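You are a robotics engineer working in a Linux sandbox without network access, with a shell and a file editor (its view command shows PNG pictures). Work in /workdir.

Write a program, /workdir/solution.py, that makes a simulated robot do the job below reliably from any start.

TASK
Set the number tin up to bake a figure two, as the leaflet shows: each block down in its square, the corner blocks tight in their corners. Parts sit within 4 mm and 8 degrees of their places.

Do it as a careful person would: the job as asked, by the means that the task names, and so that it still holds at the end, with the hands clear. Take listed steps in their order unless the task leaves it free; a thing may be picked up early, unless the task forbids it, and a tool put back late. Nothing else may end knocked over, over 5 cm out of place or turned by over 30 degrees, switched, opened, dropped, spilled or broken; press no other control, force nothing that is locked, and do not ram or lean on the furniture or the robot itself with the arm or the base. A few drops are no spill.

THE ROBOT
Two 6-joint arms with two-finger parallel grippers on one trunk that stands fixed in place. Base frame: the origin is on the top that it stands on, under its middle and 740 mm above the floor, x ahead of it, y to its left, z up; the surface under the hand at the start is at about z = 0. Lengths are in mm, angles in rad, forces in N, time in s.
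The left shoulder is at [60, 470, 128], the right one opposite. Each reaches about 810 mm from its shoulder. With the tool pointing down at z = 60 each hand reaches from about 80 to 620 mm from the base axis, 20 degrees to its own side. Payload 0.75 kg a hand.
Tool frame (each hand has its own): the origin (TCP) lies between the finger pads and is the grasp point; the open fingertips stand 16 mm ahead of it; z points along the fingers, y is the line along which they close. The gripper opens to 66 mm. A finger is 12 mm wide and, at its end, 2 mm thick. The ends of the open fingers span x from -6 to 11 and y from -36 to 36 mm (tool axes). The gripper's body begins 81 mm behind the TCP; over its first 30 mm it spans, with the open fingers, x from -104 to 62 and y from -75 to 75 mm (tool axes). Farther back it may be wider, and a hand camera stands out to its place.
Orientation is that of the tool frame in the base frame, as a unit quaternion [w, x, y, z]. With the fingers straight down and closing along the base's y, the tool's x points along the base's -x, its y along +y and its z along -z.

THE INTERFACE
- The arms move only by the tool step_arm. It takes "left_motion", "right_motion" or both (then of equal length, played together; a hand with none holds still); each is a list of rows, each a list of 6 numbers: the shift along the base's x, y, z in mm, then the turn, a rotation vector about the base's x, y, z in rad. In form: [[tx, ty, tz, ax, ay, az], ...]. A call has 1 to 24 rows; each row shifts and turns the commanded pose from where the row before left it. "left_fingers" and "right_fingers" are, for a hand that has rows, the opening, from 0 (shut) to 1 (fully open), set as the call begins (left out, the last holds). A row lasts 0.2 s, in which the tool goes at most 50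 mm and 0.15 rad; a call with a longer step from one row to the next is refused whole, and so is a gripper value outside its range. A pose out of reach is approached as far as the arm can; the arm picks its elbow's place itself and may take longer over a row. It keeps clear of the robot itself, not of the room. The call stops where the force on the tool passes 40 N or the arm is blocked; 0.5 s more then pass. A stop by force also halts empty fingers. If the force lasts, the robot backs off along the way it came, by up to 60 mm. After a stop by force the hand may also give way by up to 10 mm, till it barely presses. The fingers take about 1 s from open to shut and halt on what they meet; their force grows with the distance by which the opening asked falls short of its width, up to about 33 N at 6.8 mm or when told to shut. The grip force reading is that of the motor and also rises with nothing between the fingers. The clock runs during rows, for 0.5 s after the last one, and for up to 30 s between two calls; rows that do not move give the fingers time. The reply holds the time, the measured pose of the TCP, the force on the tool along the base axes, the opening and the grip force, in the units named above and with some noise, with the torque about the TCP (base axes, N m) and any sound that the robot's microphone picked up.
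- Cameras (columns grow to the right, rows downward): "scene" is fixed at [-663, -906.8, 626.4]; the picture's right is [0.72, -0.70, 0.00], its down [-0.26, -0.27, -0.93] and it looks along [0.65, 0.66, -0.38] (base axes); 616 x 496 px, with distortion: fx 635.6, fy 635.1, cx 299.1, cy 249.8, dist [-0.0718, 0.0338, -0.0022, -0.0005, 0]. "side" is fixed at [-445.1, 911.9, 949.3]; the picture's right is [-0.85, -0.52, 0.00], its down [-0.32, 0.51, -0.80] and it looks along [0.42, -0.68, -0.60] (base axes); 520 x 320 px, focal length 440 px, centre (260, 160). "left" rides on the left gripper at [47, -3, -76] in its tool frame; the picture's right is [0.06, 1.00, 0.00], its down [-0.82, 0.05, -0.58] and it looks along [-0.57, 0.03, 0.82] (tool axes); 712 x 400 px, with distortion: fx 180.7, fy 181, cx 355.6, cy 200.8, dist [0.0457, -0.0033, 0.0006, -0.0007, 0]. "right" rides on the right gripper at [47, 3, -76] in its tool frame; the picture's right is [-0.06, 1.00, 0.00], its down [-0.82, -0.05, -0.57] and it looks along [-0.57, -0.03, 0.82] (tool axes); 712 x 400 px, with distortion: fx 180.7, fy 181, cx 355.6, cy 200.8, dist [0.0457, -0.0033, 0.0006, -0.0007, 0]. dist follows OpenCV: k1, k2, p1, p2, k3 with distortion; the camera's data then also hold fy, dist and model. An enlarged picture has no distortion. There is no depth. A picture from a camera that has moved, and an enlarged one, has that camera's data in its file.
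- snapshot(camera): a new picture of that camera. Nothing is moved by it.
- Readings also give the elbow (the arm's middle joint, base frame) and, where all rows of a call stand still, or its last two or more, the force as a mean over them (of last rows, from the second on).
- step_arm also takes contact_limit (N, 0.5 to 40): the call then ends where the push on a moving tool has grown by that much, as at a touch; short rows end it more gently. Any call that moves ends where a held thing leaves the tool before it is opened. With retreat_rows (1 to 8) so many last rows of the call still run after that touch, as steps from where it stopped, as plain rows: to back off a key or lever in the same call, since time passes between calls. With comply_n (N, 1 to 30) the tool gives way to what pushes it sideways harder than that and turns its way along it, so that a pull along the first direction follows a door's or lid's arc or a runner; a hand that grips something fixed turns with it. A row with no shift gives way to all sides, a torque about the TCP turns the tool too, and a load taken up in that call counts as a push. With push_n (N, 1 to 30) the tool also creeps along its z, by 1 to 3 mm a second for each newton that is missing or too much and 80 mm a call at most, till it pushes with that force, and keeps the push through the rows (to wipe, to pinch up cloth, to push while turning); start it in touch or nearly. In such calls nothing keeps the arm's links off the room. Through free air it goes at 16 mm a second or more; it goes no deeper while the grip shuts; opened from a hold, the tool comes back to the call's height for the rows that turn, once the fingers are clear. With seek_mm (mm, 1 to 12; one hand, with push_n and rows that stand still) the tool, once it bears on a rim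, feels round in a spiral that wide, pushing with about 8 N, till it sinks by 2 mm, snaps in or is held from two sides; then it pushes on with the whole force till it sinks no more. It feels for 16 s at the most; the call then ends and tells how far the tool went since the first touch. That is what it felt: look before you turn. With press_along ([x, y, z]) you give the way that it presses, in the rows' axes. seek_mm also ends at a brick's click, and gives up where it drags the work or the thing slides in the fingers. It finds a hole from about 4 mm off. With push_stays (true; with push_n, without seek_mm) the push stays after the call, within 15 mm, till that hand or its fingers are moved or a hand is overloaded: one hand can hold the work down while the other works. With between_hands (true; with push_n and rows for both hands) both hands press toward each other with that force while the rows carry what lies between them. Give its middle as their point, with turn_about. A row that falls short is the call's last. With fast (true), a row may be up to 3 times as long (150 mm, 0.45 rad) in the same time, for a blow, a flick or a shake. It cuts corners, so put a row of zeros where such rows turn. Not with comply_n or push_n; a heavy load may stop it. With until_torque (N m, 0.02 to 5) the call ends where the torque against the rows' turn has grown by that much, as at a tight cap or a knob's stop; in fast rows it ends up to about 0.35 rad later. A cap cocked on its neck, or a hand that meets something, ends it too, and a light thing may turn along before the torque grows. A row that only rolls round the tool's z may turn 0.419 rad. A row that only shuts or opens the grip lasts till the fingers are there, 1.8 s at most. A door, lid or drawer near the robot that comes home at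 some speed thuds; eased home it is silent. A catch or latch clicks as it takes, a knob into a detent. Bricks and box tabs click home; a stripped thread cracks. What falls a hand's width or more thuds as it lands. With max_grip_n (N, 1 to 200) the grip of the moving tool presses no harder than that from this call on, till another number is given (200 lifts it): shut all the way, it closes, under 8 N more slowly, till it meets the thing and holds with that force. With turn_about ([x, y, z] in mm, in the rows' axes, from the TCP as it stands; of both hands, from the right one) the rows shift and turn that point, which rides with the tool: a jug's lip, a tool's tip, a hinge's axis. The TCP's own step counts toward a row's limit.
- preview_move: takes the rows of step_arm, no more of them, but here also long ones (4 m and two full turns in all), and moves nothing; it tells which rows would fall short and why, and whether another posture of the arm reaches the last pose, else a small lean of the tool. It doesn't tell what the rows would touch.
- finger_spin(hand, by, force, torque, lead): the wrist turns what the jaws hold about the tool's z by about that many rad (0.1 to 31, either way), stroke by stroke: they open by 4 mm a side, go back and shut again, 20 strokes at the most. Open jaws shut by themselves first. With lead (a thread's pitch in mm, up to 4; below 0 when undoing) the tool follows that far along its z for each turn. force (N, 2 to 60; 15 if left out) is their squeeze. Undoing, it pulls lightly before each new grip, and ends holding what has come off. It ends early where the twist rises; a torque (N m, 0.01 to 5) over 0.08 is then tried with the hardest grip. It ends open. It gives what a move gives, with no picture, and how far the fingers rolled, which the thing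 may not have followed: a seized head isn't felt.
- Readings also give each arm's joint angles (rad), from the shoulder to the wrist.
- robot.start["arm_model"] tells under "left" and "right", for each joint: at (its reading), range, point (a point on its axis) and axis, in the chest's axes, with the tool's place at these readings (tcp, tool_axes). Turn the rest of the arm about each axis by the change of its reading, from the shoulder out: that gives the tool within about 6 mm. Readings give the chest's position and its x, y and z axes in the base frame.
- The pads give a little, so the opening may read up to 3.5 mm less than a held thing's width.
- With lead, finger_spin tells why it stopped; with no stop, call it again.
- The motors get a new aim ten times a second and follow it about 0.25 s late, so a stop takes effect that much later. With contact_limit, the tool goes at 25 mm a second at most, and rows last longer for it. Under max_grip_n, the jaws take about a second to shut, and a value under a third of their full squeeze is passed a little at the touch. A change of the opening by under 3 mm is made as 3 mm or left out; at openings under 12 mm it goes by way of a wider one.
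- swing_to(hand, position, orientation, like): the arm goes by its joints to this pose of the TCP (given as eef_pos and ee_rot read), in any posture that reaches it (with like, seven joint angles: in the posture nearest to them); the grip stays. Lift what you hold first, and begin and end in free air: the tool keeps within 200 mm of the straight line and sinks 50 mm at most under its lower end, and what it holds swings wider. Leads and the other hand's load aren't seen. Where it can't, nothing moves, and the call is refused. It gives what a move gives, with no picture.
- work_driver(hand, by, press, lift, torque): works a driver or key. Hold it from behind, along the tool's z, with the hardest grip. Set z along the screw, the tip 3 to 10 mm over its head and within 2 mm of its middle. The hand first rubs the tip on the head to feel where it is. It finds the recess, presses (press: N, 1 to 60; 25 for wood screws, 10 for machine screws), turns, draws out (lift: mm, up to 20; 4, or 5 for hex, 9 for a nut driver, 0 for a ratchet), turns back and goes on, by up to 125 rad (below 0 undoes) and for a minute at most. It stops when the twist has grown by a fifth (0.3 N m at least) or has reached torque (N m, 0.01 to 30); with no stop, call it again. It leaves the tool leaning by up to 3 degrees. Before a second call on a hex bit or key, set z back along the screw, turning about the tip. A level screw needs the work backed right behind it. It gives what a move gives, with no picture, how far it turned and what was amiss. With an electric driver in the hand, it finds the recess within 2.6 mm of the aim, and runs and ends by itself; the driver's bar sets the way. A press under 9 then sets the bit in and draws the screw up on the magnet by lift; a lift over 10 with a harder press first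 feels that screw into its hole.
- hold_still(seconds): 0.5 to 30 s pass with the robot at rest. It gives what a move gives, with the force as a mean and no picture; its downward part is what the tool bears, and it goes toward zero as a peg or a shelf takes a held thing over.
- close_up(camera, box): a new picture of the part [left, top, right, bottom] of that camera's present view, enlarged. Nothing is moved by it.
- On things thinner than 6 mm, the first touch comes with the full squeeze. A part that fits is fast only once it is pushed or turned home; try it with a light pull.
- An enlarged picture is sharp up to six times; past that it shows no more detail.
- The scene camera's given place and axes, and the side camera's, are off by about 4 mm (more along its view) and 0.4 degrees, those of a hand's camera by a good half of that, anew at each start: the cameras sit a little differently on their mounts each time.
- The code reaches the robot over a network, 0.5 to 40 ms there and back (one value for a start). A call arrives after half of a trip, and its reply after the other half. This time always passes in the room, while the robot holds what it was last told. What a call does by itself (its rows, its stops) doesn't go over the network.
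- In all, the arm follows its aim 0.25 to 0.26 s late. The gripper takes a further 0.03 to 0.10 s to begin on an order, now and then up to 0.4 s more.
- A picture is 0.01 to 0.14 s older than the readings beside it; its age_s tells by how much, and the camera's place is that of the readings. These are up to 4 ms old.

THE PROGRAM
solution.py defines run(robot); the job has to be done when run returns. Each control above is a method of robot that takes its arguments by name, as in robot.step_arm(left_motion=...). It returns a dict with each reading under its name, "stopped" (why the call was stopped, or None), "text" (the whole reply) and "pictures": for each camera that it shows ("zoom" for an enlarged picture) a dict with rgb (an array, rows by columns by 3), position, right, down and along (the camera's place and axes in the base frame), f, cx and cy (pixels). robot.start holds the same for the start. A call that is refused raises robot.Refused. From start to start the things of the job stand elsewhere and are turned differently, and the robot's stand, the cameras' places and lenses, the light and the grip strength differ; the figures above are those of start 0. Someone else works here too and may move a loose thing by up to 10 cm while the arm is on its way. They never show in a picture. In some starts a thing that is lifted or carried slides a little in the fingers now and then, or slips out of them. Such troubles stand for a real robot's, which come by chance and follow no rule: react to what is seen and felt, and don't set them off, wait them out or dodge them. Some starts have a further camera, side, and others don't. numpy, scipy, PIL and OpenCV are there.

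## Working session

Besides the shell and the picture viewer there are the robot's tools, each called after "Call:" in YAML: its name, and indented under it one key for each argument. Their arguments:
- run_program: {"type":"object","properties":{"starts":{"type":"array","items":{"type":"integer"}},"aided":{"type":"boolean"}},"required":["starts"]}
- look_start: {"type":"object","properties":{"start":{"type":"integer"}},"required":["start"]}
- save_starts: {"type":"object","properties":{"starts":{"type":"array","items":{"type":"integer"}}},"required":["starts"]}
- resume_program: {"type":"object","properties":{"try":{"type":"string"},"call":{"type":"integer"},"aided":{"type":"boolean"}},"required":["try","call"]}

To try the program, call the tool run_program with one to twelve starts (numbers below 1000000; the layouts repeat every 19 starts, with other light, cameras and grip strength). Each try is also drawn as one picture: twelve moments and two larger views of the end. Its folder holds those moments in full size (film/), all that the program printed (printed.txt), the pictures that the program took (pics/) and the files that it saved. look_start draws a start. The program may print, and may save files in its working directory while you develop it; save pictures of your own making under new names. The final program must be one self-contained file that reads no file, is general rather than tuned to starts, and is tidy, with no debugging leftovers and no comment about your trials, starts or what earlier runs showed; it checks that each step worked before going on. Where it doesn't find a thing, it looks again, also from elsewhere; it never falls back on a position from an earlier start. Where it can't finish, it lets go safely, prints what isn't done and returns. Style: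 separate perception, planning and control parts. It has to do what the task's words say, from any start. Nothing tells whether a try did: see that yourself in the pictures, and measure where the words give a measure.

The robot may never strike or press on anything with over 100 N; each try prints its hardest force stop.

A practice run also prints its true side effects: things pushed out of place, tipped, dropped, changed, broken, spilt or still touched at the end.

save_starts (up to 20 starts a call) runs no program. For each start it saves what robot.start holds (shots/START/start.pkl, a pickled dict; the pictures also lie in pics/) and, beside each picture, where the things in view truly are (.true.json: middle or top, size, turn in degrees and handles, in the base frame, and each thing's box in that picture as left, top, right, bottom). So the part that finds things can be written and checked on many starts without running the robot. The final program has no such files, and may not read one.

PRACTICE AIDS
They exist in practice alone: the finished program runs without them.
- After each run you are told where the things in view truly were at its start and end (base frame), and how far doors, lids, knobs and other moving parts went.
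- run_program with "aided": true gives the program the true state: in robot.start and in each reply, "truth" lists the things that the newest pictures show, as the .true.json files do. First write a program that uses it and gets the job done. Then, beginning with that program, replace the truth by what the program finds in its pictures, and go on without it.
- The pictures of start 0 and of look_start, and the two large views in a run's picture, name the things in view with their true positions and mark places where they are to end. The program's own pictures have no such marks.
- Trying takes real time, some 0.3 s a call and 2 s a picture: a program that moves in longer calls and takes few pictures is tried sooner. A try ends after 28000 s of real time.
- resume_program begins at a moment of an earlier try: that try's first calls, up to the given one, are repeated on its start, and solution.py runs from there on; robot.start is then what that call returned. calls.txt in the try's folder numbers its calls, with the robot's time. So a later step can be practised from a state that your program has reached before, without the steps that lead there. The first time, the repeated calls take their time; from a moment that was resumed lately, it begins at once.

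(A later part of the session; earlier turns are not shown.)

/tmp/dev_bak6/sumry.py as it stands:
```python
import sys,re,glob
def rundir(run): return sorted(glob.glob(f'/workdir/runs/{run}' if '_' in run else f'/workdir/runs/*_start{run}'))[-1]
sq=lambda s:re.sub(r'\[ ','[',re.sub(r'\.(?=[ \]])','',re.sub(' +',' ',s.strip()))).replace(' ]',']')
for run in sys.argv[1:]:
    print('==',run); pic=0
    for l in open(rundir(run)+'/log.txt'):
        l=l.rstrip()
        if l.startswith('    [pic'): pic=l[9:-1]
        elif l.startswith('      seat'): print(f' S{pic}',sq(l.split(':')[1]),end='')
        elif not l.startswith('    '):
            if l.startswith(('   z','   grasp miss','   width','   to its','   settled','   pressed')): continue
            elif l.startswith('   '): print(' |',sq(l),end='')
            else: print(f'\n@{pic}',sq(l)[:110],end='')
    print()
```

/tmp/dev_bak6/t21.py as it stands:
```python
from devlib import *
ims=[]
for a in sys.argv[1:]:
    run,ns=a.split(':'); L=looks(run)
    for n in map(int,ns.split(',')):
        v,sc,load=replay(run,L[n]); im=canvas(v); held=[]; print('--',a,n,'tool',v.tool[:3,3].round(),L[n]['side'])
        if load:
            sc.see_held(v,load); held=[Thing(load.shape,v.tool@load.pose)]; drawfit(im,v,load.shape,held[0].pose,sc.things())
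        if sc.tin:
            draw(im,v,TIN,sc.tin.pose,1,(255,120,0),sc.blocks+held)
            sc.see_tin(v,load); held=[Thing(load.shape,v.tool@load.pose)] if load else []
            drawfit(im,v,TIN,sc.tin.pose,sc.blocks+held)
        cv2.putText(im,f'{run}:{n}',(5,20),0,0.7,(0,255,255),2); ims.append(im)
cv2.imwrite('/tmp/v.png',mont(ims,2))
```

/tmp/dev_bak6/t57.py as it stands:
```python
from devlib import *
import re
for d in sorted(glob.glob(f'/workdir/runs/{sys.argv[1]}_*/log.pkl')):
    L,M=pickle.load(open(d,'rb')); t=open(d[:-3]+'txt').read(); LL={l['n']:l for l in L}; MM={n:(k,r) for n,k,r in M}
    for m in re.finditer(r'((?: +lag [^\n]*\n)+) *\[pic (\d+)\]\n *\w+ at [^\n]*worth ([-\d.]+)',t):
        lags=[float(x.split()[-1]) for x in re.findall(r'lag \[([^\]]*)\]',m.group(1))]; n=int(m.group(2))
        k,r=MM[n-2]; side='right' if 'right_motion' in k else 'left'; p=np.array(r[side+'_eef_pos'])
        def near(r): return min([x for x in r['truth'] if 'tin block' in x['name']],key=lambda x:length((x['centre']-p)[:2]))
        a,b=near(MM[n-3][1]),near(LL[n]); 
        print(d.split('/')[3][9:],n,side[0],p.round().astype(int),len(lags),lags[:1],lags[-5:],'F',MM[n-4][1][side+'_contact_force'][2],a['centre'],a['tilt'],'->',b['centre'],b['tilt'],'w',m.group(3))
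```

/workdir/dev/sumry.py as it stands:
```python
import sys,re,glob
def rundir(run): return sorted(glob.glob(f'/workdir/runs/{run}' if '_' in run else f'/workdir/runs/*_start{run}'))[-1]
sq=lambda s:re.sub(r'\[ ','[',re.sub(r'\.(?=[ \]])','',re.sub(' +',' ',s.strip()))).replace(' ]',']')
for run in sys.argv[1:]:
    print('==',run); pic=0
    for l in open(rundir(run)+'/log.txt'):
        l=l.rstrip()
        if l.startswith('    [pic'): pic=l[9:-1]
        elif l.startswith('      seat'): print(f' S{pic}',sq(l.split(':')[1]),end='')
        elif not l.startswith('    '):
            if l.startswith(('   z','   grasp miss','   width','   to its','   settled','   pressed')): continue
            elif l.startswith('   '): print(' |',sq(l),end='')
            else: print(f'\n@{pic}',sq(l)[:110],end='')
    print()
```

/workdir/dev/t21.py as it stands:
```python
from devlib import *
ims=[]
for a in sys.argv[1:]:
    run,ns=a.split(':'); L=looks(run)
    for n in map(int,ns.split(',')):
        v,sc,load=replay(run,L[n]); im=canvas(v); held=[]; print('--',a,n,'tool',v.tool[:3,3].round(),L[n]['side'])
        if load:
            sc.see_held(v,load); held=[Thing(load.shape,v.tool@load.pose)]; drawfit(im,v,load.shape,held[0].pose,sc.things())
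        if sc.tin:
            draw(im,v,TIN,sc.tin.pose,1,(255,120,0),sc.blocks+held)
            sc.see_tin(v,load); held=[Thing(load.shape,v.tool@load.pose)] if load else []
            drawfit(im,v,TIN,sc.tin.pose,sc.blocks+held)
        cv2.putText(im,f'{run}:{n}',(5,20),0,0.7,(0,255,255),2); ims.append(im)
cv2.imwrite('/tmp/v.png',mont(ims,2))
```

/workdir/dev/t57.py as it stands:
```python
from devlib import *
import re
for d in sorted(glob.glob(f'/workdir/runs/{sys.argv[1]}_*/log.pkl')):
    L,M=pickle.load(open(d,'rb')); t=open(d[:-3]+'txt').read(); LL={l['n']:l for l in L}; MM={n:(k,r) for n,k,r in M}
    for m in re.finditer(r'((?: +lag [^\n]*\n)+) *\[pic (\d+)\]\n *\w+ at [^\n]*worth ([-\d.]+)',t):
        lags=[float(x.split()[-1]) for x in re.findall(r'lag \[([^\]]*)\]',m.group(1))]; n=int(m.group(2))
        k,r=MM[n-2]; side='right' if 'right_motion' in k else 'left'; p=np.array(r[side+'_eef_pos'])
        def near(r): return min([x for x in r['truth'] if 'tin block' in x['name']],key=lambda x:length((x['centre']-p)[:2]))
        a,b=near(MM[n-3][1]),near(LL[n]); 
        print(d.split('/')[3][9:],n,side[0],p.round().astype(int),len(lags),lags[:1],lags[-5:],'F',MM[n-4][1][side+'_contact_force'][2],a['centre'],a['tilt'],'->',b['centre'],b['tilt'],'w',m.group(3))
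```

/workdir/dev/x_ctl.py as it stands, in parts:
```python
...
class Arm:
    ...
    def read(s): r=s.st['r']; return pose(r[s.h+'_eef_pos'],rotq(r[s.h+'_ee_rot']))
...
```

```bash
cd /workdir/dev; python sumry.py 023_start2014 | tail -50; cat t53.py; cat t37.py
```

```text
== 023_start2014

@16 leaflet (230, 50, 0) (array([458., -0., 10]), 4, 82, np.float64(0.9))
@19 upper left square: left cost 0.3 width 15.0 tilt 0 from [265 245 37] leaning 1 S47 [-0.5 -0.1 -0] [0.1 -0.1 0] S49 [-0.4 -0 -0.3] [-0.1 -0.1 0.1]
@49 upper middle square: left cost 0.2 width 15.0 tilt 0 from [365 374 36] leaning 1 S78 [-1.1 0.3 0.1] [-0.1 -0 -0.2] S80 [-1.3 0.7 0.1] [-0.1 0.2 -0.2]
@80 lower right square: left cost 0.3 width 15.0 tilt 0 from [284 349 35] leaning 0 S106 [0.5 0.6 -0.1] [-0.1 0.1 0.4] S108 [1.2 0.3 0.5] [-0.4 -0.5 0.1]
@108 lower middle square: left cost 0.5 width 15.0 tilt 10 from [174 232 32] leaning 14 S135 [-0.6 -0.3 -0.2] [-0.1 -0.1 0.8] S137 [-0.4 -0.6 -0.2] [-0.2 -0.1 0.5]
@137 top left corner: right cost 10.8 width 15.0 tilt 30 from [304 -210 37] leaning 0 S166 [-0.2 0.2 0.1] [0 -0 1.1] S168 [-0.1 0.3 -0] [0 -0.1 1]
@168 top right corner: right cost 4.0 width 15.0 tilt 0 from [21 -248 31] leaning 1 | to (array([243., -352., 4]), 0)
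@193 top right corner: right cost 4.0 width 15.0 tilt 0 from [242 -341 30] leaning 0 | to (array([237., -328., 4]), 0)
@217 top right corner: right cost 4.0 width 15.0 tilt 0 from [240 -337 30] leaning 1 | to (array([228., -343., 4]), 0)
@242 top right corner: right cost 4.0 width 15.0 tilt 0 from [241 -339 30] leaning 1 | to (array([228., -337., 4]), 0)
@265 top right corner: right cost 4.0 width 15.0 tilt 0 from [249 -343 29] leaning 1 | to (array([228., -343., 4]), 0)
@289 top right corner: right cost 4.0 width 15.0 tilt 0 from [241 -339 30] leaning 1 | to (array([228., -343., 4]), 0)
@313 top right corner: right cost 4.0 width 15.0 tilt 0 from [241 -339 30] leaning 1 | to (array([228., -337., 4]), 0)
@335 top right corner: right cost 4.0 width 15.0 tilt 0 from [241 -345 30] leaning 9 | to (array([228., -343., 4]), 0)
@363 top right corner: right cost 4.0 width 15.0 tilt 0 from [241 -339 30] leaning 1 S390 [0.7 0.1 0.1] [-0.1 -0.1 -0] S392 [0.8 0 -0] [-0.1 -0.1 -0]
@392 middle left corner: right cost 7.5 width 15.0 tilt 20 from [387 -307 40] leaning 1 S421 [-0.8 -0.2 -0.1] [0.1 0 0.8] S423 [-1 -0.3 0.1] [0 0.1 0.7]
@423 middle right corner: right cost inf width 15.0 tilt 60 from [362 -94 15] leaning 91
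@425 middle right corner: right cost 28.7 width 45.4 tilt 90 from [362 -95 17] leaning 92 | to (array([307., -245., 4]), 90)
@447 middle right corner: right cost 14.8 width 15.0 tilt 45 from [299 -220 24] leaning 90 | to (array([138., -223., 4]), 0)
@470 middle right corner: right cost 3.9 width 15.0 tilt 0 from [151 -219 39] leaning 1 S496 [-0.1 0.1 -0] [0 -0.1 -1.2] S498 [-0.4 0.3 0.1] [0.1 -0.1 -1.1] S500 [-0.4 -0.2 -0] [-0 -0.1 0.3] S500 [-0.4 -1 0.7] [-1.6 -0.9 -0.3] S500 [0.3 -0.1 -0.1] [-0.1 -0.1 -0.2] S500 [-0.1 -0.5 -0.1] [-0.1 -0.2 0.5] S500 [-0.1 0.1 -0] [0 -0.1 1] S500 [0.6 0 -0.1] [-0.1 -0.2 -0.1] S500 [-1 -0.5 0] [-0 0 0.7] S500 [1 -0.9 0.3] [-0.9 -1.4 -1.3]
from devlib import *
import re
rows=[]
for d in sorted(glob.glob('/workdir/runs/01[6-9]_*/log.txt')+glob.glob('/workdir/runs/02*_*/log.txt')):
    t=open(d).read()
    for part in re.split(r'\n(?=(?:upper|lower|top|middle) \w+ \w+: )',t)[1:]:
        if 'to its place' not in part: continue
        m=re.match(r'(\w+ \w+ \w+): (\w+) cost ([\d.]+) width [\d.]+ tilt (\d+)',part)
        if not m: continue
        body=part[part.index('to its place'):]
        cut=body.find('Trying again'); fail=body[cut:].split('\n')[0][14:50] if cut>=0 else ''
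        if cut>=0: body=body[:cut]
        h=[(int(a),float(b)) for a,b in re.findall(r'tin hits (\d+) support ([\d.]+)',body)]
        if not h: continue
        rows.append((d.split('/')[3],m.group(1),m.group(2),float(m.group(3)),int(m.group(4)),h[0][0],h[0][1],min(x[0] for x in h),min(x[1] for x in h),body.count('tin near'),len(re.findall('width',body)),fail))
import collections
G=collections.defaultdict(list)
for r in rows: G[r[1:3]].append(r)
for k,v in sorted(G.items()):
    print(k,len(v),'cost med %.1f max %.1f'%(np.median([r[3] for r in v]),max(r[3] for r in v)),'first hits',np.percentile([r[5] for r in v],[0,25,50]).round(),'min hits',np.percentile([r[7] for r in v],[0,25,50]).round(),'min sup',np.percentile([r[8] for r in v],[0,25,50]).round(2),'mends',sum(r[10] for r in v),'fails',[r[11] for r in v if r[11]])
for r in rows:
    if r[5]<90 or r[8]<0.8: print(*r)
from devlib import *
ims=[]
for a in sys.argv[1:]:
    run,ns=a.split(':'); L=looks(run); K=sorted(L)
    for n in map(int,ns.split(',')):
        v,sc,load=replay(run,L[n]); im=canvas(v)
        for b in sc.loose(): draw(im,v,b.shape,b.pose,1,(255,120,0),sc.things(b))
        if load: draw(im,v,load.shape,v.tool@load.pose,1,(255,120,0),sc.things())
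        if n!=K[-1]:
            _,s2,l2=replay(run,L[K[K.index(n)+1]])
            for b in s2.loose(): draw(im,v,b.shape,b.pose,1,(0,0,255),s2.things(b))
            if l2 and load: draw(im,v,l2.shape,v.tool@l2.pose,1,(0,0,255),s2.things())
        cv2.putText(im,f'{run}:{n}',(5,20),0,0.7,(0,255,255),2); ims.append(im)
cv2.imwrite('/tmp/v.png',mont(ims,2))
```

```bash
cd /workdir/dev; python t21.py 023_start3004:154,160,165,220 2>&1 | cut -c1-200; grep -n "pic 15[0-9]\]" -A4 ../runs/023_start3004/log.txt | cut -c1-160 | head -60; cat t58.py; cat devlib.py
```

```text
-- 023_start3004:154,160,165,220 154 tool [ 346. -257.   72.] right
      tin near hits 0 support 0.00 doubt 1.00
      tin hits 0 support 0.00 moved [0. 0. 0.] [0. 0. 0.]
-- 023_start3004:154,160,165,220 160 tool [277.  41. 163.] right
        worths [-0.49 -0.6  -0.41 -0.07]
      held near worth -0.07
      held worth -0.07 moved [ 5.4  0.  -1.8] [12.8  8.2  8.9]
      tin near hits 10 support 0.14 doubt 1.00
      tin hits 76 support 0.74 moved [ 9.6 17.9  6.9] [ 1.6 -1.6 -1.6]
-- 023_start3004:154,160,165,220 165 tool [288.  48. 163.] right
        worths [-0.36 -0.22 -0.15 -0.12]
      held near worth -0.12
      held worth -0.12 moved [ 5.6  0.1 -6.6] [13.5 10.3  9.4]
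      tin near hits 35 support 0.43 doubt 1.00
      tin hits 83 support 0.92 moved [-1.2  7.6  6.2] [ 1.6 -1.6  0.5]
-- 023_start3004:154,160,165,220 220 tool [369. 123.  75.] right
        worths [0.74 0.73 0.74 0.75]
      held worth 0.74 moved [ 0.  -0.2  0. ] [ 0.4 -0.1  0.3]
      tin near hits 33 support 0.78 doubt 0.44
      tin hits 38 support 0.82 moved [22.4 -5.3  5.9] [-3.6  0.7 -0.8]
243:    [pic 150]
244-      corner at [ 406. -112.    8.] worth 0.05 moved [ 0.7  8.2 -6.1] [13.1  1.8 -7.2]
245-      corner at [ 347. -270.   35.] worth 0.93 moved [-5.4  7.6 -3.2] [-0.9  0.9  1.6]
246-      unseen corner [ 400. -115.    0.] tilt 94 shown 0.86 again True
247-      unseen corner [ 274. -134.   29.] tilt 11 shown 0.21 again True
248:    [pic 152]
249-      corner at [ 342. -263.   32.] worth 0.89 moved [ 1.8  1.9 -0.2] [ 0.3 -0.2  0.3]
250:    [pic 154]
251-      corner at [ 343. -261.   32.] worth 0.86 moved [0.4 1.2 0.1] [ 0.2 -0.   0.3]
252-   grasp miss [1.3 0.  0.6]
253-   width 13.0
254:    [pic 157]
255-      held near worth -0.32
256-      held worth -0.32 moved [ 1.6  5.4 -4.3] [-0.2  4.3  6. ]
257-   to (array([338.,  16.,   6.]), 0)
258-    [pic 160]
from devlib import *
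run,a,b=sys.argv[1],int(sys.argv[2]),int(sys.argv[3])
L,M=pickle.load(open(rundir(run)+'/log.pkl','rb'))
for n,k,r in M:
    if a<=n<=b:
        s='right' if 'right_motion' in k else 'left'; p=np.array(r[s+'_eef_pos'])
        t=min([x for x in r['truth'] if 'tin block' in x['name']],key=lambda x:length((x['centre']-p+30*Z)))
        print(n,s[0],len(k[s+'_motion']),k.get(s+'_fingers') and round(k[s+'_fingers']*66),p,rotq(r[s+'_ee_rot'])[:,2].round(2),np.array(r[s+'_contact_force']),r[s+'_gripper_width'],t['centre'],t['yaw'],t['tilt'])
import sys,pickle,json,glob,time,os
sys.path.insert(0,'/workdir')
for f in sorted(glob.glob('/workdir/dev/p[0-9]*_*.py')): exec(compile(open(f).read(),f,'exec'))
from mont import mont
np.set_printoptions(precision=2,suppress=True,linewidth=200)
def rotq(q): return Rotation.from_quat([q[1],q[2],q[3],q[0]]).as_matrix()
def rview(r,h,p,offset=np.zeros(3)):
    T=pose(r[h+'_eef_pos'],rotq(r[h+'_ee_rot'])); return View(p,T,T@pose(offset),offset,r[h+'_gripper_width'])
def start(i): return pickle.load(open(f'/workdir/shots/{i}/start.pkl','rb'))
def canvas(v,k=1): return cv2.resize(v.rgb[:,:,::-1].astype(np.uint8),None,fx=k,fy=k,interpolation=cv2.INTER_CUBIC)
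def draw(im,v,shape,at,k=1,col=(0,0,255),obst=()):
    P=apply(at,shape.lines_from(apply(inverse(at),v.eye))[0])
    if obst is not None: P=P[v.sees(P,obst)]
    for u in (v.project(P)+.5)*k-.5:
        if abs(u).max()<5000: cv2.circle(im,(int(round(u[0]*4)),int(round(u[1]*4))),3,col,-1,cv2.LINE_AA,2)
def truth(s):
    out=[]
    for f in sorted(glob.glob(f'/workdir/shots/{s%19}/pics/000_*.true.json')):
        for t in json.load(open(f))['things']:
            if not any(o['name']==t['name'] and o['centre']==t['centre'] for o in out): out.append(t)
    return out
SH=dict(S=SQUARE,C=CORNER,T=TIN,L=LEAFLET)
def rundir(run): return glob.glob(f'/workdir/runs/{run}' if '_' in run else f'/workdir/runs/*_start{run}')[-1] if '_' in run else sorted(glob.glob(f'/workdir/runs/*_start{run}'))[-1]
def looks(run):
    d=rundir(run); fs=[f for f in sorted(glob.glob(d+'/pics/*.png'),key=lambda f:int(os.path.basename(f).split('_')[0])) if not os.path.basename(f).startswith('000')]
    L=pickle.load(open(d+'/log.pkl','rb'))[0]; assert len(L)==len(fs),(len(L),len(fs))
    return {l['n']:dict(l,file=f) for l,f in zip(L,fs)}
def replay(run,l):
    f=l['file']; b=Bias(); b.sag,b.rise,b.offset=l['bias']; b.levelled_at=l.get('lev')
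    v=View(dict(l['pic'],rgb=cv2.imread(f)[:,:,::-1]),l['reading'],l['opening'],b,l['white']); sc=Scene([])
    for k,p,pl in l['things']:
        t=Thing(SH[k],p.copy())
        if k=='T': sc.tin=t
        elif k=='L': sc.leaflet=t
        else:
            sc.blocks.append(t)
            if pl: sc.placed[len(sc.placed)]=t
    return v,sc,l['load'] and Thing(SH[l['load'][0]],l['load'][1].copy())
def drawfit(im,v,shape,at,obst,k=1):
    m=match_lines(v,shape,at,obst,0.8)
    if m is None: return
    pts,found=m.points,m.found&(np.abs(m.gaps)<m.reach/2)
    for u,f in zip((v.project(pts)+.5)*k-.5,found): cv2.circle(im,(int(round(u[0]*4)),int(round(u[1]*4))),4,(0,200,0) if f else (0,0,255),-1,cv2.LINE_AA,2)
def true_rel(l,v,sc,at):
    """truth of the block nearest to pose `at`, in the true tin's frame"""
    T=l['truth'] or []; tin=[t for t in T if t['name']=='number tin']
    if not tin: return None
    F=flat_pose(*tin[0]['centre'][:2],0,wrap(tin[0]['yaw']+90,180)*DEG); me=apply(sc.in_tin(at),(0,0,33))
    B=[(apply(inverse(F),t['centre']),t) for t in T if t['name'].endswith('tin block')]
    c,t=min(B,key=lambda b:length(b[0]-me)); return c,t['yaw']-yaw_of(F)/DEG,t['tilt'],t['foot_top_z']
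```

View /tmp/v.png

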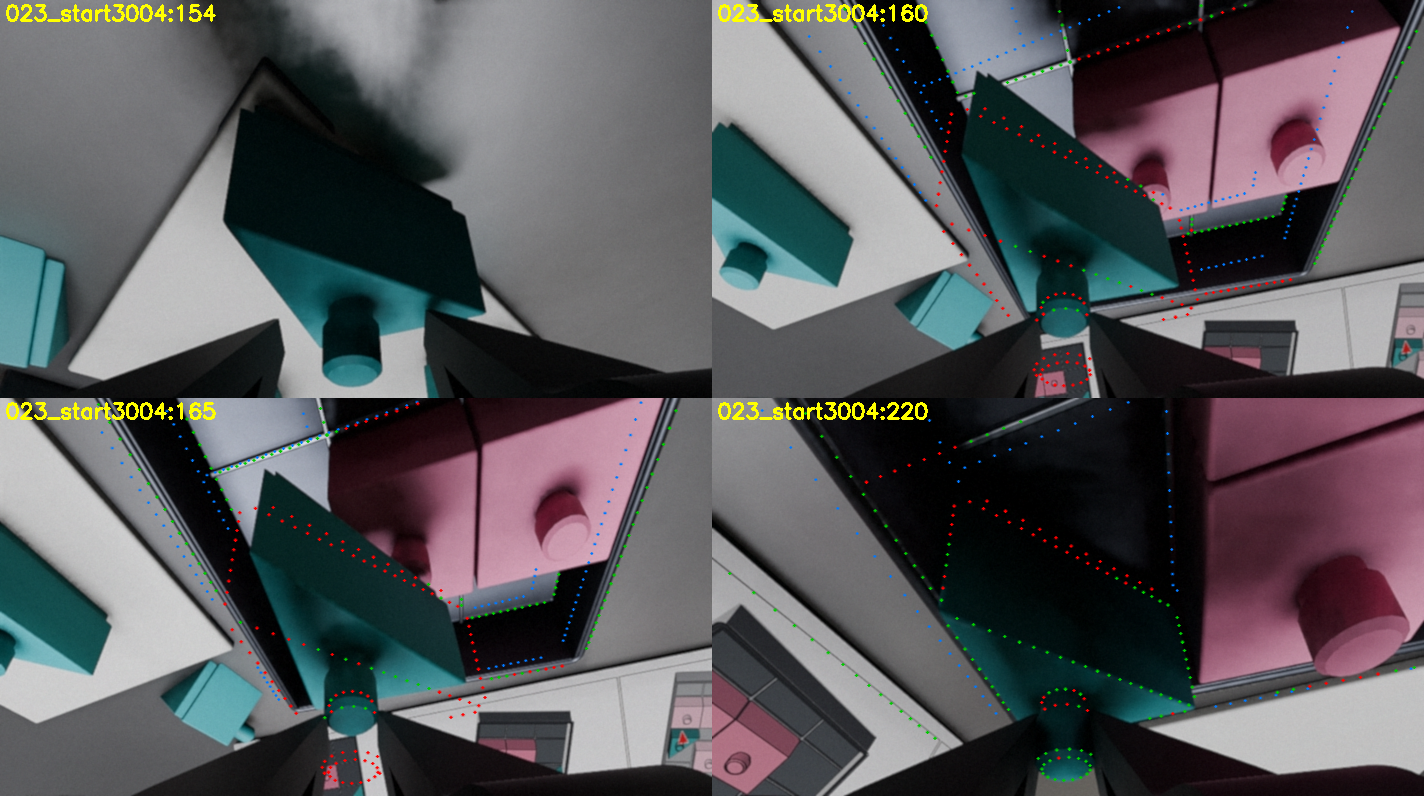

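```bash
cd /workdir/dev; python t58.py 023_start3004 149 176; python t58.py 023_start3004 210 224; grep -n "pic 21[0-9]\]" -A5 ../runs/023_start3004/log.txt | cut -c1-160 | head -50
```

```text
149 r 6 None [ 380.  -287.6  130.6] [-0.38  0.25 -0.89] [-4.4 -2.  -0.5] 38.0 [351.0, -267.0, 41.0] -111.0 0
151 r 5 None [ 354.7 -266.1   91.9] [-0.39  0.23 -0.89] [ 0.5 -0.8  2.4] 38.0 [351.0, -267.0, 41.0] -111.0 0
153 r 5 None [ 345.2 -257.2   68.8] [-0.4   0.23 -0.89] [-0.8 -1.   1.2] 38.0 [351.0, -267.0, 41.0] -111.0 0
155 r 3 0.0 [ 345.  -256.9   68.8] [-0.4   0.23 -0.89] [1.2 0.  3.5] 13.0 [351.0, -267.0, 41.0] -111.0 0
156 r 8 None [ 345.  -256.5  163.7] [-0.4   0.23 -0.89] [ 0.7  0.4 -3.7] 13.0 [347.0, -266.0, 121.0] -117.0 4
158 r 24 None [338.  -47.8 148.4] [ 0.24 -0.22 -0.95] [-3.2 -7.8 -1.9] 13.0 [313.0, -70.0, 107.0] 130.0 28
159 r 12 None [277.5  41.1 159.5] [ 0.53 -0.15 -0.84] [-1.  -1.2  0. ] 13.0 [272.0, 43.0, 108.0] 84.0 3
162 r 24 None [250.8 -34.4 276. ] [ 0.06  0.33 -0.94] [3.2 6.3 2.9] 13.0 [242.0, -55.0, 233.0] -170.0 6
164 r 23 None [289.   48.7 160. ] [ 0.52 -0.14 -0.84] [0.7 1.3 0.6] 13.0 [284.0, 52.0, 108.0] 84.0 3
166 r 24 None [ 384. -173.  146.] [-0.12 -0.17 -0.98] [6.4 5.1 0.5] 13.0 [372.0, -215.0, 124.0] -168.0 50
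167 r 16 None [ 360.5 -280.9  159.2] [-0.43  0.14 -0.89] [ 6.   3.3 -0.9] 13.0 [375.0, -292.0, 120.0] -97.0 12
169 r 6 None [ 361.1 -278.2   78.2] [-0.44  0.11 -0.89] [1.5 0.3 4.4] 13.0 [375.0, -290.0, 39.0] -98.0 13
170 r 3 None [ 361.5 -278.2   77.9] [-0.44  0.11 -0.89] [ 0.4 -0.9  9.9] 13.0 [375.0, -290.0, 38.0] -98.0 12
171 r 3 None [ 362.4 -278.2   77.6] [-0.44  0.12 -0.89] [ 2.9 -1.2 16.2] 13.0 [376.0, -290.0, 38.0] -98.0 11
172 r 3 None [ 362.5 -278.2   77.9] [-0.44  0.12 -0.89] [2.9 1.9 1.8] 13.0 [376.0, -290.0, 38.0] -98.0 11
173 r 3 38 [ 362.3 -278.3   77.9] [-0.44  0.12 -0.89] [ 3.6  1.2 -1. ] 38.0 [381.0, -295.0, 33.0] -97.0 0
174 r 5 None [ 382.3 -284.7  115.3] [-0.44  0.12 -0.89] [-5.2 -2.   0.2] 38.0 [381.0, -295.0, 33.0] -97.0 0
176 r 24 None [ 328.1 -432.4  261.4] [-0.04  0.05 -1.  ] [4.2 0.1 2.6] 38.0 [381.0, -295.0, 33.0] -97.0 0
210 r 4 None [253.   62.1 159. ] [ 0.4   0.35 -0.85] [-1.9 -5.9 -1.6] 12.8 [243.0, 52.0, 125.0] 150.0 0
212 r 8 None [362. 103. 168.] [ 0.42  0.36 -0.83] [-4.7 -9.7 -2.4] 12.8 [352.0, 95.0, 134.0] 149.0 2
214 r 5 None [359.9 105.6 131.4] [ 0.42  0.36 -0.84] [0.8 0.3 1.7] 12.8 [350.0, 98.0, 98.0] 149.0 2
216 r 3 None [359.6 105.6 126.9] [ 0.42  0.35 -0.84] [0.4 0.4 1.2] 12.8 [350.0, 97.0, 93.0] 149.0 1
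217 r 6 None [359.8 106.2  82.1] [ 0.41  0.35 -0.84] [-0.2  1.5  1. ] 13.0 [350.0, 98.0, 49.0] 148.0 1
219 r 18 None [368.7 123.4  75.3] [ 0.18  0.48 -0.86] [-5.4 -9.7 -0.9] 13.0 [362.0, 110.0, 46.0] 179.0 1
221 r 8 None [368.8 122.2 168.5] [ 0.19  0.48 -0.86] [-3.2 -8.  -3.4] 13.0 [361.0, 109.0, 139.0] -180.0 1
222 r 24 None [ 155.  -121.8  158.1] [-0.41 -0.16 -0.9 ] [ 3.4  5.5 -1.4] 13.0 [166.0, -127.0, 132.0] -60.0 2
223 r 3 None [ 149.6 -128.6  158.3] [-0.43 -0.17 -0.89] [ 2.9  5.9 -1.1] 13.0 [160.0, -132.0, 132.0] -58.0 2
339:    [pic 211]
340-        worths [0.83 0.82 0.73 0.75]
341-      held worth 0.83 moved [-0.5 -0.1 -0.2] [-0.1  0.1  0.3]
342-      tin near hits 75 support 0.39 doubt 1.00
343-      tin hits 186 support 0.88 moved [ 0.6 10.3  4.8] [ 1.4 -0.3 -1.4]
344-   z 98: off aim [-104.1  -50.6   -7.5] [-1.5  0.4  1.3]
345:    [pic 213]
346-        worths [0.82 0.83 0.83 0.75]
347-      held worth 0.82 moved [-0.   0.2  0.5] [ 0.1 -0.1  0.2]
348-      tin hits 42 support 0.94 moved [-1.3 -0.5 -0.3] [-0.4  0.5 -0.8]
349-   z 98: off aim [ 3.1 -0.6  2.2] [ 0.5 -0.6  0.4]
350:    [pic 215]
351-        worths [0.81 0.83 0.73 0.73]
352-      held worth 0.81 moved [ 0.  -0.1 -0.3] [ 0.   0.1 -0.2]
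353-      tin hits 53 support 0.99 moved [ 0.  -0.2 -0.1] [-0.2 -0.2  0.4]
354-   z 60: off aim [0.7 1.  3.9] [ 0.5 -0.  -0.3]
355:    [pic 218]
356-        worths [0.73 0.77 0.73 0.74]
357-      held worth 0.73 moved [ 0.1  0.4 -0.2] [-0.1  0.   0.1]
358-      tin hits 40 support 0.94 moved [-0.7 -0.5  0.1] [-0.1  0.1  0.5]
359-   z 16: off aim [ 1.   1.  -0.6] [ 0.3  0.1 -0.5]
360-    [pic 220]
```

```bash
cd /workdir/dev; cat > t59.py <<'E'
import re,glob,numpy as np
rows=[]
for d in sorted(glob.glob('/workdir/runs/01[6-9]_*/log.txt')+glob.glob('/workdir/runs/02*_*/log.txt')):
    t=open(d).read()
    for m in re.finditer(r'\[pic (\d+)\]\n(?:[^\n\[]*(?:worths|held)[^\n]*\n)* *tin near hits (\d+) support ([\d.]+) doubt ([\d.]+)\n *tin hits (\d+) support ([\d.]+) moved \[([^\]]*)\] \[([^\]]*)\]\n([^\n]*)',t):
        mv=np.array(m.group(7).split(),float); sp=np.array(m.group(8).split(),float)
        rows.append((d.split('/')[3],int(m.group(1)),int(m.group(2)),float(m.group(3)),float(m.group(4)),int(m.group(5)),float(m.group(6)),np.linalg.norm(mv),np.linalg.norm(sp),m.group(9).strip()[:50]))
print(len(rows))
for lo,hi in ((0,.1),(.1,.3),(.3,.6),(.6,.99),(.99,2)):
    v=[r for r in rows if lo<=r[4]<hi and r[6]>.8]
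    if v: print(lo,hi,len(v),np.percentile([r[7] for r in v],[50,90,99,100]).round(1),np.percentile([r[8] for r in v],[50,90,99,100]).round(1))
for r in rows:
    if r[4]<0.7 and (r[7]>5 or r[6]<0.7): print(*r[:7],round(r[7],1),round(r[8],1),r[9])
E
python t59.py
```

```text
593
0 0.1 50 [0.5 1.9 6.9 7.8] [0.2 1.6 4.2 4.6]
0.1 0.3 32 [0.8 4.2 5.8 6.3] [0.5 0.9 1.  1. ]
0.3 0.6 28 [ 5.4 13.2 21.1 23.8] [0.9 4.1 4.6 4.6]
0.6 0.99 42 [ 8.2 12.2 25.8 30.4] [ 1.6  3.7  9.1 11.1]
0.99 2 353 [ 9.5 15.4 24.3 30.7] [1.3 3.5 5.6 6.9]
016_start0 168 31 0.16 0.41 198 0.99 8.5 4.6 corner at [364. -94.  19.] worth -0.75 moved [2.7 
016_start114 292 2 0.03 0.61 100 0.98 7.6 3.6 corner at [375. -74.  17.] worth -0.83 moved [-2.2
016_start115 340 83 0.29 0.6 354 0.98 7.9 3.3 worths [0.84 0.83 0.82 0.85 0.85]
016_start119 332 94 0.43 0.56 205 0.93 9.4 2.8 z 98: off aim [14.8  0.5 -3.7] [ 0.6  0.3 -2.9]
016_start123 165 30 0.68 0.01 30 0.68 0.6 0.1 worths [0.78 0.72 0.71 0.71]
016_start124 83 0 0.0 0.37 0 0.0 0.0 0.0 square at [407. 210.  30.] worth 0.86 moved [0.4 0
016_start124 127 178 0.69 0.5 250 0.97 5.7 0.7 z 98: off aim [-2.4  2.9 -6.6] [ 0.7  0.7 -0.2]
016_start126 164 33 0.66 0.44 40 0.81 5.8 3.3 z 10: off aim [-0.5  1.7  0.4] [-0.  -3.6 -0.1]
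016_start126 196 54 0.66 0.19 54 0.66 1.5 0.8 worths [0.81 0.82 0.84 0.81 0.8 ]
017_start138 302 24 0.14 0.46 198 0.94 13.9 2.6 z 98: off aim [13.1  8.5 -4.5] [ 0.5 -0.1 -2.7]
017_start140 296 52 0.3 0.5 160 0.9 7.3 0.9 worths [0.89 0.88 0.84 0.78 0.89]
017_start147 307 62 0.27 0.65 245 1.0 9.3 1.6 z 98: off aim [ -5.2 -10.   -2.5] [0.2 0.5 1.6]
019_start1002 341 173 0.78 0.65 216 1.0 5.4 1.7 z 98: off aim [ -4.5  -1.  -11.2] [2.9 0.4 2.2]
019_start1003 155 38 0.66 0.19 38 0.66 0.6 0.5 z 16: off aim [0.6 1.5 2.7] [ 0.5 -0.2  0.3]
019_start1007 308 60 0.26 0.57 228 0.99 9.0 4.3 z 98: off aim [-1.3 -4.8 -3.1] [ 0.3  1.1 -4.1]
019_start1007 386 49 0.35 0.64 181 1.0 12.1 3.9 z 98: off aim [ 6.9  9.6 -3.8] [ 0.7  0.4 -0.6]
019_start1009 163 34 0.25 0.44 188 0.99 10.8 1.0 corner at [254.   6.  25.] worth 0.92 moved [-5.7 
019_start1009 389 106 0.31 0.03 358 1.0 7.8 1.6 worths [0.85 0.62 0.83 0.82 0.82]
019_start1012 181 12 0.06 0.69 204 0.99 12.0 3.1 corner at [269. -15.  32.] worth 0.93 moved [-4.9 
019_start123 334 57 0.31 0.61 201 1.0 7.2 1.1 z 98: off aim [ 4.4 -6.4 -0.1] [ 0.2 -0.5 -0.5]
020_start2014 148 10 0.24 0.27 30 0.57 27.6 1.7 Trying again: the tin is not where it was.
020_start2014 303 87 0.49 0.57 176 0.99 5.2 0.9 z 98: off aim [ 1.5  5.4 -0.7] [ 0.7 -0.3 -0.4]
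020_start2016 153 37 0.65 0.19 37 0.65 1.0 0.1 z 16: off aim [-0.  -0.3  0.7] [ 0.2 -0.1 -0.2]
020_start2021 142 24 0.36 0.65 85 0.58 7.4 1.5 corner at [249. -60.  35.] worth 0.80 moved [ 6.2 
020_start2021 169 25 0.55 0.19 32 0.77 5.2 2.0 z 16: off aim [ 4.8 -1.   2.4] [-0.1  1.9 -0.2]
020_start2021 171 42 0.81 0.43 49 0.87 6.0 2.5 z 10: off aim [-0.2  2.2 -1.9] [ 3.  -2.4  1.2]
020_start2023 173 26 0.44 0.15 43 0.76 9.7 6.8 z 60: off aim [  7.3  -0.7 -10.8] [4.6 4.3 3. ]
020_start2023 175 24 0.41 0.16 36 0.58 4.1 3.9 Trying again: the tin is not where it was.
020_start2023 236 12 0.37 0.29 51 0.78 19.5 6.6 z 98: off aim [-11.1 -19.3   6.4] [-6.  -4.  -3.2]
020_start2023 238 34 0.65 0.29 42 0.75 20.5 3.1 z 60: off aim [18.5  2.8  2.9] [-0.6  1.5  2.3]
020_start2023 240 24 0.44 0.13 38 0.66 5.2 1.1 z 60: off aim [ 3.3  3.7 -3.1] [ 1.8 -2.2  0.5]
020_start2025 207 49 0.54 0.17 75 0.77 12.9 2.9 z 60: off aim [-5.4 -7.5 13.1] [ 3.  -0.6  0. ]
020_start2026 181 43 0.69 0.45 43 0.69 2.7 0.8 z 10: off aim [0.4 0.2 2.6] [-0.1 -0.4  0.4]
020_start2026 187 38 0.63 0.05 38 0.63 0.4 0.0 Trying again: the tin is not where it was.
020_start2026 201 39 0.62 0.43 37 0.84 8.5 4.4 z 10: off aim [0.  1.3 1.8] [2.2 3.3 1.7]
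020_start2026 207 49 0.83 0.08 49 0.83 6.0 3.8 z 4: off aim [ 0.6  0.4 -0.2] [-1.8 -3.  -0.5]
023_start126 158 34 0.59 0.44 34 0.59 3.3 0.7 Trying again: the tin is not where it was.
023_start126 172 36 0.63 0.44 33 0.85 8.6 4.1 z 10: off aim [-0.1 -0.   2.3] [1.2 3.5 1.1]
023_start126 178 45 0.83 0.08 45 0.83 5.3 2.9 z 4: off aim [ 0.5  1.8 -1.1] [-0.4 -1.9  0.6]
023_start2014 431 20 0.67 0.21 28 0.97 6.3 0.5 corner at [367. -93.  14.] worth 0.95 moved [ 0.7 
023_start3004 220 33 0.78 0.44 38 0.82 23.8 3.8 z 10: off aim [-24.    4.3  -4. ] [ 3.1 -0.6  0.8]
023_start3007 160 0 0.0 0.53 50 0.84 13.8 1.0 z 98: off aim [ 10.1 -12.5  -2.9] [ 0.1 -1.  -1. ]
023_start3007 168 12 0.42 0.43 21 0.8 10.8 1.7 Trying again: the tin is not where it was.
023_start3007 176 1 0.03 0.51 51 0.84 13.0 0.9 z 98: off aim [  9.6 -11.9  -3.9] [ 0.2 -0.6 -1.1]
023_start3007 184 8 0.26 0.44 32 0.55 31.0 0.9 Trying again: the tin is not where it was.
```

```bash
cd /workdir/dev; python t53.py | head -18 | cut -c1-420; python t57.py 023 | cut -c1-200 | awk '{print}' | head -50
```

```text
('lower middle square', 'left') 60 cost med 0.4 max 9.5 first hits [137. 254. 270.] min hits [106. 138. 152.] min sup [0.9  0.94 0.95] mends 3 fails []
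('lower right square', 'left') 60 cost med 0.3 max 2.6 first hits [176. 246. 277.] min hits [107. 133. 140.] min sup [0.84 0.92 0.93] mends 3 fails []
('middle left corner', 'left') 29 cost med 3.6 max 14.6 first hits [137. 193. 216.] min hits [ 34.  95. 106.] min sup [0.78 0.9  0.92] mends 6 fails []
('middle left corner', 'right') 31 cost med 6.7 max 11.0 first hits [ 54. 136. 163.] min hits [49. 62. 70.] min sup [0.75 0.82 0.9 ] mends 0 fails []
('middle right corner', 'left') 6 cost med 3.3 max 4.3 first hits [197. 205. 229.] min hits [68. 87. 94.] min sup [0.85 0.92 0.94] mends 3 fails []
('middle right corner', 'right') 52 cost med 3.3 max 5.9 first hits [161. 201. 220.] min hits [57. 79. 90.] min sup [0.82 0.89 0.91] mends 0 fails []
('top left corner', 'left') 41 cost med 4.1 max 9.8 first hits [ 67. 122. 137.] min hits [30. 63. 75.] min sup [0.65 0.87 0.93] mends 7 fails ['the top left corner does not sit rig']
('top left corner', 'right') 22 cost med 6.5 max 11.6 first hits [ 43.  59. 106.] min hits [21. 36. 38.] min sup [0.57 0.66 0.8 ] mends 1 fails ['the tin is not where it was.', 'the tin is not where it was.', 'the tin is not where it was.', 'the tin is not where it was.', 'the tin is not where it was.', 'the block does not get over its plac', 'the tin is not where it was.']
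('top right corner', 'left') 2 cost med 6.2 max 8.5 first hits [ 83.  94. 104.] min hits [59. 64. 69.] min sup [0.75 0.8  0.85] mends 0 fails []
('top right corner', 'right') 58 cost med 4.0 max 9.2 first hits [108. 179. 222.] min hits [ 41. 109. 116.] min sup [0.71 0.86 0.94] mends 6 fails []
('upper left square', 'left') 59 cost med 0.3 max 0.8 first hits [235. 281. 299.] min hits [126. 144. 152.] min sup [0.87 0.91 0.94] mends 0 fails []
('upper left square', 'right') 1 cost med 0.8 max 0.8 first hits [239. 239. 239.] min hits [139. 139. 139.] min sup [0.94 0.94 0.94] mends 0 fails []
('upper middle square', 'left') 59 cost med 0.2 max 1.8 first hits [224. 298. 309.] min hits [116. 150. 161.] min sup [0.87 0.92 0.93] mends 2 fails []
('upper middle square', 'right') 1 cost med 0.3 max 0.3 first hits [328. 328. 328.] min hits [177. 177. 177.] min sup [0.97 0.97 0.97] mends 0 fails []
016_start0 top left corner left 4.9 10 115 0.98 62 0.79 2 0 
016_start116 top left corner left 7.1 20 80 1.0 51 0.82 2 0 
016_start122 top left corner right 6.2 20 85 1.0 50 0.89 1 0 
016_start123 top left corner right 9.3 30 48 0.84 30 0.68 5 0 
2014 193 r [ 243 -333   66] 8 [0.4] [0.3, 0.8, 2.2, 2.2, 5.0] F 20.4 [247.0, -347.0, 33.0] 1 -> [247.0, -348.0, 33.0] 0 w 0.77
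2014 217 r [ 240 -344   66] 6 [-0.4] [0.4, -1.1, 0.5, 2.7, 4.8] F 21.8 [236.0, -327.0, 33.0] 0 -> [236.0, -327.0, 33.0] 0 w 0.95
2014 242 r [ 250 -340   68] 8 [0.9] [0.3, 0.8, 0.2, 2.8, 5.1] F 20.2 [232.0, -343.0, 33.0] 1 -> [232.0, -343.0, 33.0] 0 w 0.92
2014 265 r [ 254 -348   69] 6 [-1.0] [-0.6, 1.6, 2.9, 3.8, 4.3] F 16.5 [235.0, -339.0, 39.0] 14 -> [232.0, -341.0, 37.0] 14 w 0.55
2014 289 r [ 249 -340   66] 7 [0.2] [-0.5, -0.2, 1.1, 3.9, 6.0] F 21.8 [232.0, -342.0, 34.0] 2 -> [232.0, -343.0, 33.0] 0 w 0.92
2014 313 r [ 250 -340   68] 7 [0.1] [1.1, 0.2, 0.7, 3.2, 6.1] F 21.1 [233.0, -342.0, 33.0] 1 -> [232.0, -343.0, 33.0] 0 w 0.94
2014 335 r [ 252 -347   72] 5 [-0.5] [-0.5, 0.3, 2.6, 3.8, 5.1] F 14.0 [232.0, -340.0, 40.0] 9 -> [232.0, -343.0, 37.0] 12 w 0.64
2014 363 r [ 249 -338   65] 7 [-0.9] [-0.2, -0.5, -0.3, 2.5, 5.5] F 23.2 [233.0, -341.0, 34.0] 2 -> [232.0, -342.0, 33.0] 0 w 0.94
2014 447 r [ 292 -224   47] 4 [-2.0] [-2.0, 0.9, 2.0, 4.8] F 19.1 [293.0, -207.0, 8.0] 90 -> [293.0, -207.0, 8.0] 90 w 0.93
2014 470 r [ 160 -218   70] 3 [0.4] [0.4, 2.7, 5.6] F 15.1 [135.0, -225.0, 33.0] 0 -> [135.0, -225.0, 33.0] 0 w 0.90
2015 278 r [ 155 -215   62] 9 [0.4] [1.0, 0.4, 1.2, 2.5, 5.3] F 13.4 [157.0, -221.0, 33.0] 0 -> [157.0, -221.0, 33.0] 0 w 0.95
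2015 315 r [ 307 -217   70] 6 [0.1] [0.5, 0.6, 0.5, 1.8, 4.4] F 8.5 [306.0, -225.0, 41.0] 1 -> [307.0, -225.0, 41.0] 0 w 0.93
2016 227 r [ 392 -366   65] 9 [0.1] [0.4, -0.2, 1.1, 3.1, 4.9] F 10.3 [396.0, -382.0, 33.0] 1 -> [396.0, -382.0, 33.0] 0 w 0.54
2016 253 r [ 394 -369   66] 9 [0.4] [0.5, 0.4, 1.5, 3.5, 5.6] F 12.0 [397.0, -383.0, 33.0] 2 -> [397.0, -382.0, 33.0] 0 w 0.88
2016 334 r [ 298 -221   50] 4 [0.3] [0.3, 1.2, 1.5, 4.1] F 16.0 [304.0, -228.0, 8.0] 90 -> [304.0, -228.0, 8.0] 90 w 0.93
2016 361 r [ 161 -216   57] 9 [-0.8] [-0.3, -0.1, -0.0, 2.5, 4.7] F 16.4 [137.0, -217.0, 33.0] 0 -> [137.0, -217.0, 33.0] 0 w 0.91
2023 285 r [ 310 -220   53] 8 [-0.5] [-1.1, -0.8, 0.8, 3.4, 5.7] F 17.6 [289.0, -229.0, 34.0] 89 -> [289.0, -228.0, 33.0] 90 w 0.95
2023 315 r [ 150 -219   62] 12 [0.1] [-0.2, -0.2, 1.7, 3.9, 5.2] F 16.4 [163.0, -233.0, 33.0] 0 -> [163.0, -233.0, 33.0] 0 w 0.90
3002 286 r [ 302 -224   50] 6 [-0.6] [-0.1, 0.1, 1.9, 3.0, 5.9] F 16.2 [297.0, -210.0, 8.0] 89 -> [297.0, -210.0, 8.0] 90 w 0.93
3002 311 r [ 159 -218   68] 7 [0.7] [0.2, 0.7, 1.1, 4.0, 6.6] F 18.6 [134.0, -225.0, 33.0] 0 -> [134.0, -225.0, 33.0] 0 w 0.95
3003 307 r [ 159 -218   62] 9 [-0.2] [0.0, -0.1, 0.5, 2.3, 4.8] F 15.3 [161.0, -225.0, 33.0] 0 -> [161.0, -224.0, 33.0] 0 w 0.90
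3004 175 r [ 362 -278   78] 2 [2.7] [2.7, 5.4] F 16.2 [376.0, -290.0, 38.0] 11 -> [381.0, -295.0, 33.0] 0 w -1.13
3004 237 r [ 146 -128   60] 8 [-0.8] [0.7, 0.7, 3.2, 3.8, 6.0] F 15.7 [158.0, -130.0, 34.0] 4 -> [158.0, -130.0, 34.0] 3 w 0.91
3004 267 l [156 254  64] 6 [-1.1] [-0.1, -0.2, 0.3, 1.9, 4.6] F 20.7 [142.0, 271.0, 34.0] 2 -> [142.0, 272.0, 33.0] 0 w 0.91
3004 360 r [ 149 -222   44] 5 [0.0] [0.0, 0.7, 1.2, 1.5, 4.1] F 20.9 [147.0, -216.0, 5.0] 90 -> [147.0, -216.0, 5.0] 88 w 0.89
3004 388 l [152 252  61] 9 [-0.6] [-0.9, -0.7, 0.7, 1.2, 4.0] F 21.3 [150.0, 277.0, 33.0] 0 -> [148.0, 277.0, 33.0] 0 w 0.93
3004 441 r [ 302 -218   64] 5 [0.8] [0.8, -0.6, 1.8, 3.4, 4.5] F 10.2 [304.0, -224.0, 41.0] 3 -> [303.0, -223.0, 41.0] 0 w 0.92
3007 197 r [ 267 -250   77] 4 [-1.3] [-1.3, -0.4, 2.4, 4.6] F 15.4 [271.0, -228.0, 41.0] 2 -> [270.0, -229.0, 41.0] 0 w 0.66
3007 290 r [ 153 -223   49] 8 [0.2] [0.4, 0.4, 1.4, 1.9, 4.8] F 20.7 [153.0, -209.0, 5.0] 88 -> [153.0, -209.0, 5.0] 89 w 0.94
3007 316 l [359 340  69] 6 [0.1] [-0.2, -0.1, -0.5, 2.3, 5.1] F 11.4 [361.0, 366.0, 41.0] 0 -> [367.0, 396.0, 0.0] 90 w -0.73
3007 356 r [ 290 -221   55] 6 [-0.3] [-0.9, -0.3, 1.8, 3.1, 5.6] F 17.4 [309.0, -204.0, 34.0] 89 -> [309.0, -204.0, 33.0] 90 w 0.94
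3007 395 l [152 226  62] 9 [0.0] [0.2, 1.1, 2.6, 3.3, 4.4] F 11.4 [157.0, 237.0, 39.0] 7 -> [154.0, 237.0, 37.0] 12 w 0.89
3007 462 l [253 235  71] 6 [0.0] [0.5, -0.4, 0.3, 1.7, 4.2] F 8.6 [235.0, 228.0, 42.0] 1 -> [236.0, 228.0, 41.0] 0 w 0.89
3008 276 r [ 247 -343   78] 3 [-0.4] [-0.4, 2.4, 5.0] F 18.6 [239.0, -356.0, 43.0] 4 -> [238.0, -358.0, 41.0] 0 w 0.87
3011 288 r [ 312 -212   56] 7 [-0.8] [-0.2, -1.2, 0.8, 3.5, 6.5] F 19.4 [295.0, -219.0, 34.0] 89 -> [295.0, -218.0, 33.0] 90 w 0.93
3011 316 r [ 151 -219   64] 9 [-0.2] [0.9, 0.8, -0.2, 1.9, 4.1] F 11.9 [156.0, -236.0, 33.0] 1 -> [155.0, -235.0, 33.0] 0 w 0.93
3016 212 r [ 393 -304   73] 6 [0.0] [0.2, 0.9, 0.4, 2.4, 5.0] F 13.1 [385.0, -320.0, 42.0] 1 -> [376.0, -350.0, 0.0] 90 w -2.08
3016 244 r [ 285 -219   75] 7 [0.1] [-0.0, 0.4, 0.6, 3.5, 6.3] F 12.5 [260.0, -211.0, 41.0] 0 -> [260.0, -211.0, 41.0] 0 w 0.95
3016 309 r [ 150 -224   38] 10 [0.0] [0.1, 0.5, 0.8, 2.7, 5.0] F 24.3 [152.0, -213.0, 0.0] 90 -> [152.0, -213.0, 0.0] 90 w 0.92
3016 333 r [ 318 -226   54] 5 [-0.1] [-0.1, 0.1, 0.6, 2.8, 5.7] F 14.3 [327.0, -210.0, 34.0] 90 -> [328.0, -210.0, 33.0] 90 w 0.90
3016 361 l [164 223  64] 8 [0.2] [-0.3, 0.4, 1.0, 3.5, 6.6] F 17.2 [139.0, 226.0, 34.0] 0 -> [139.0, 226.0, 33.0] 0 w 0.90
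3016 420 r [ 154 -217   61] 8 [0.3] [-0.1, 0.7, 0.5, 1.3, 4.2] F 13.2 [153.0, -205.0, 33.0] 0 -> [153.0, -205.0, 33.0] 0 w 0.96
```

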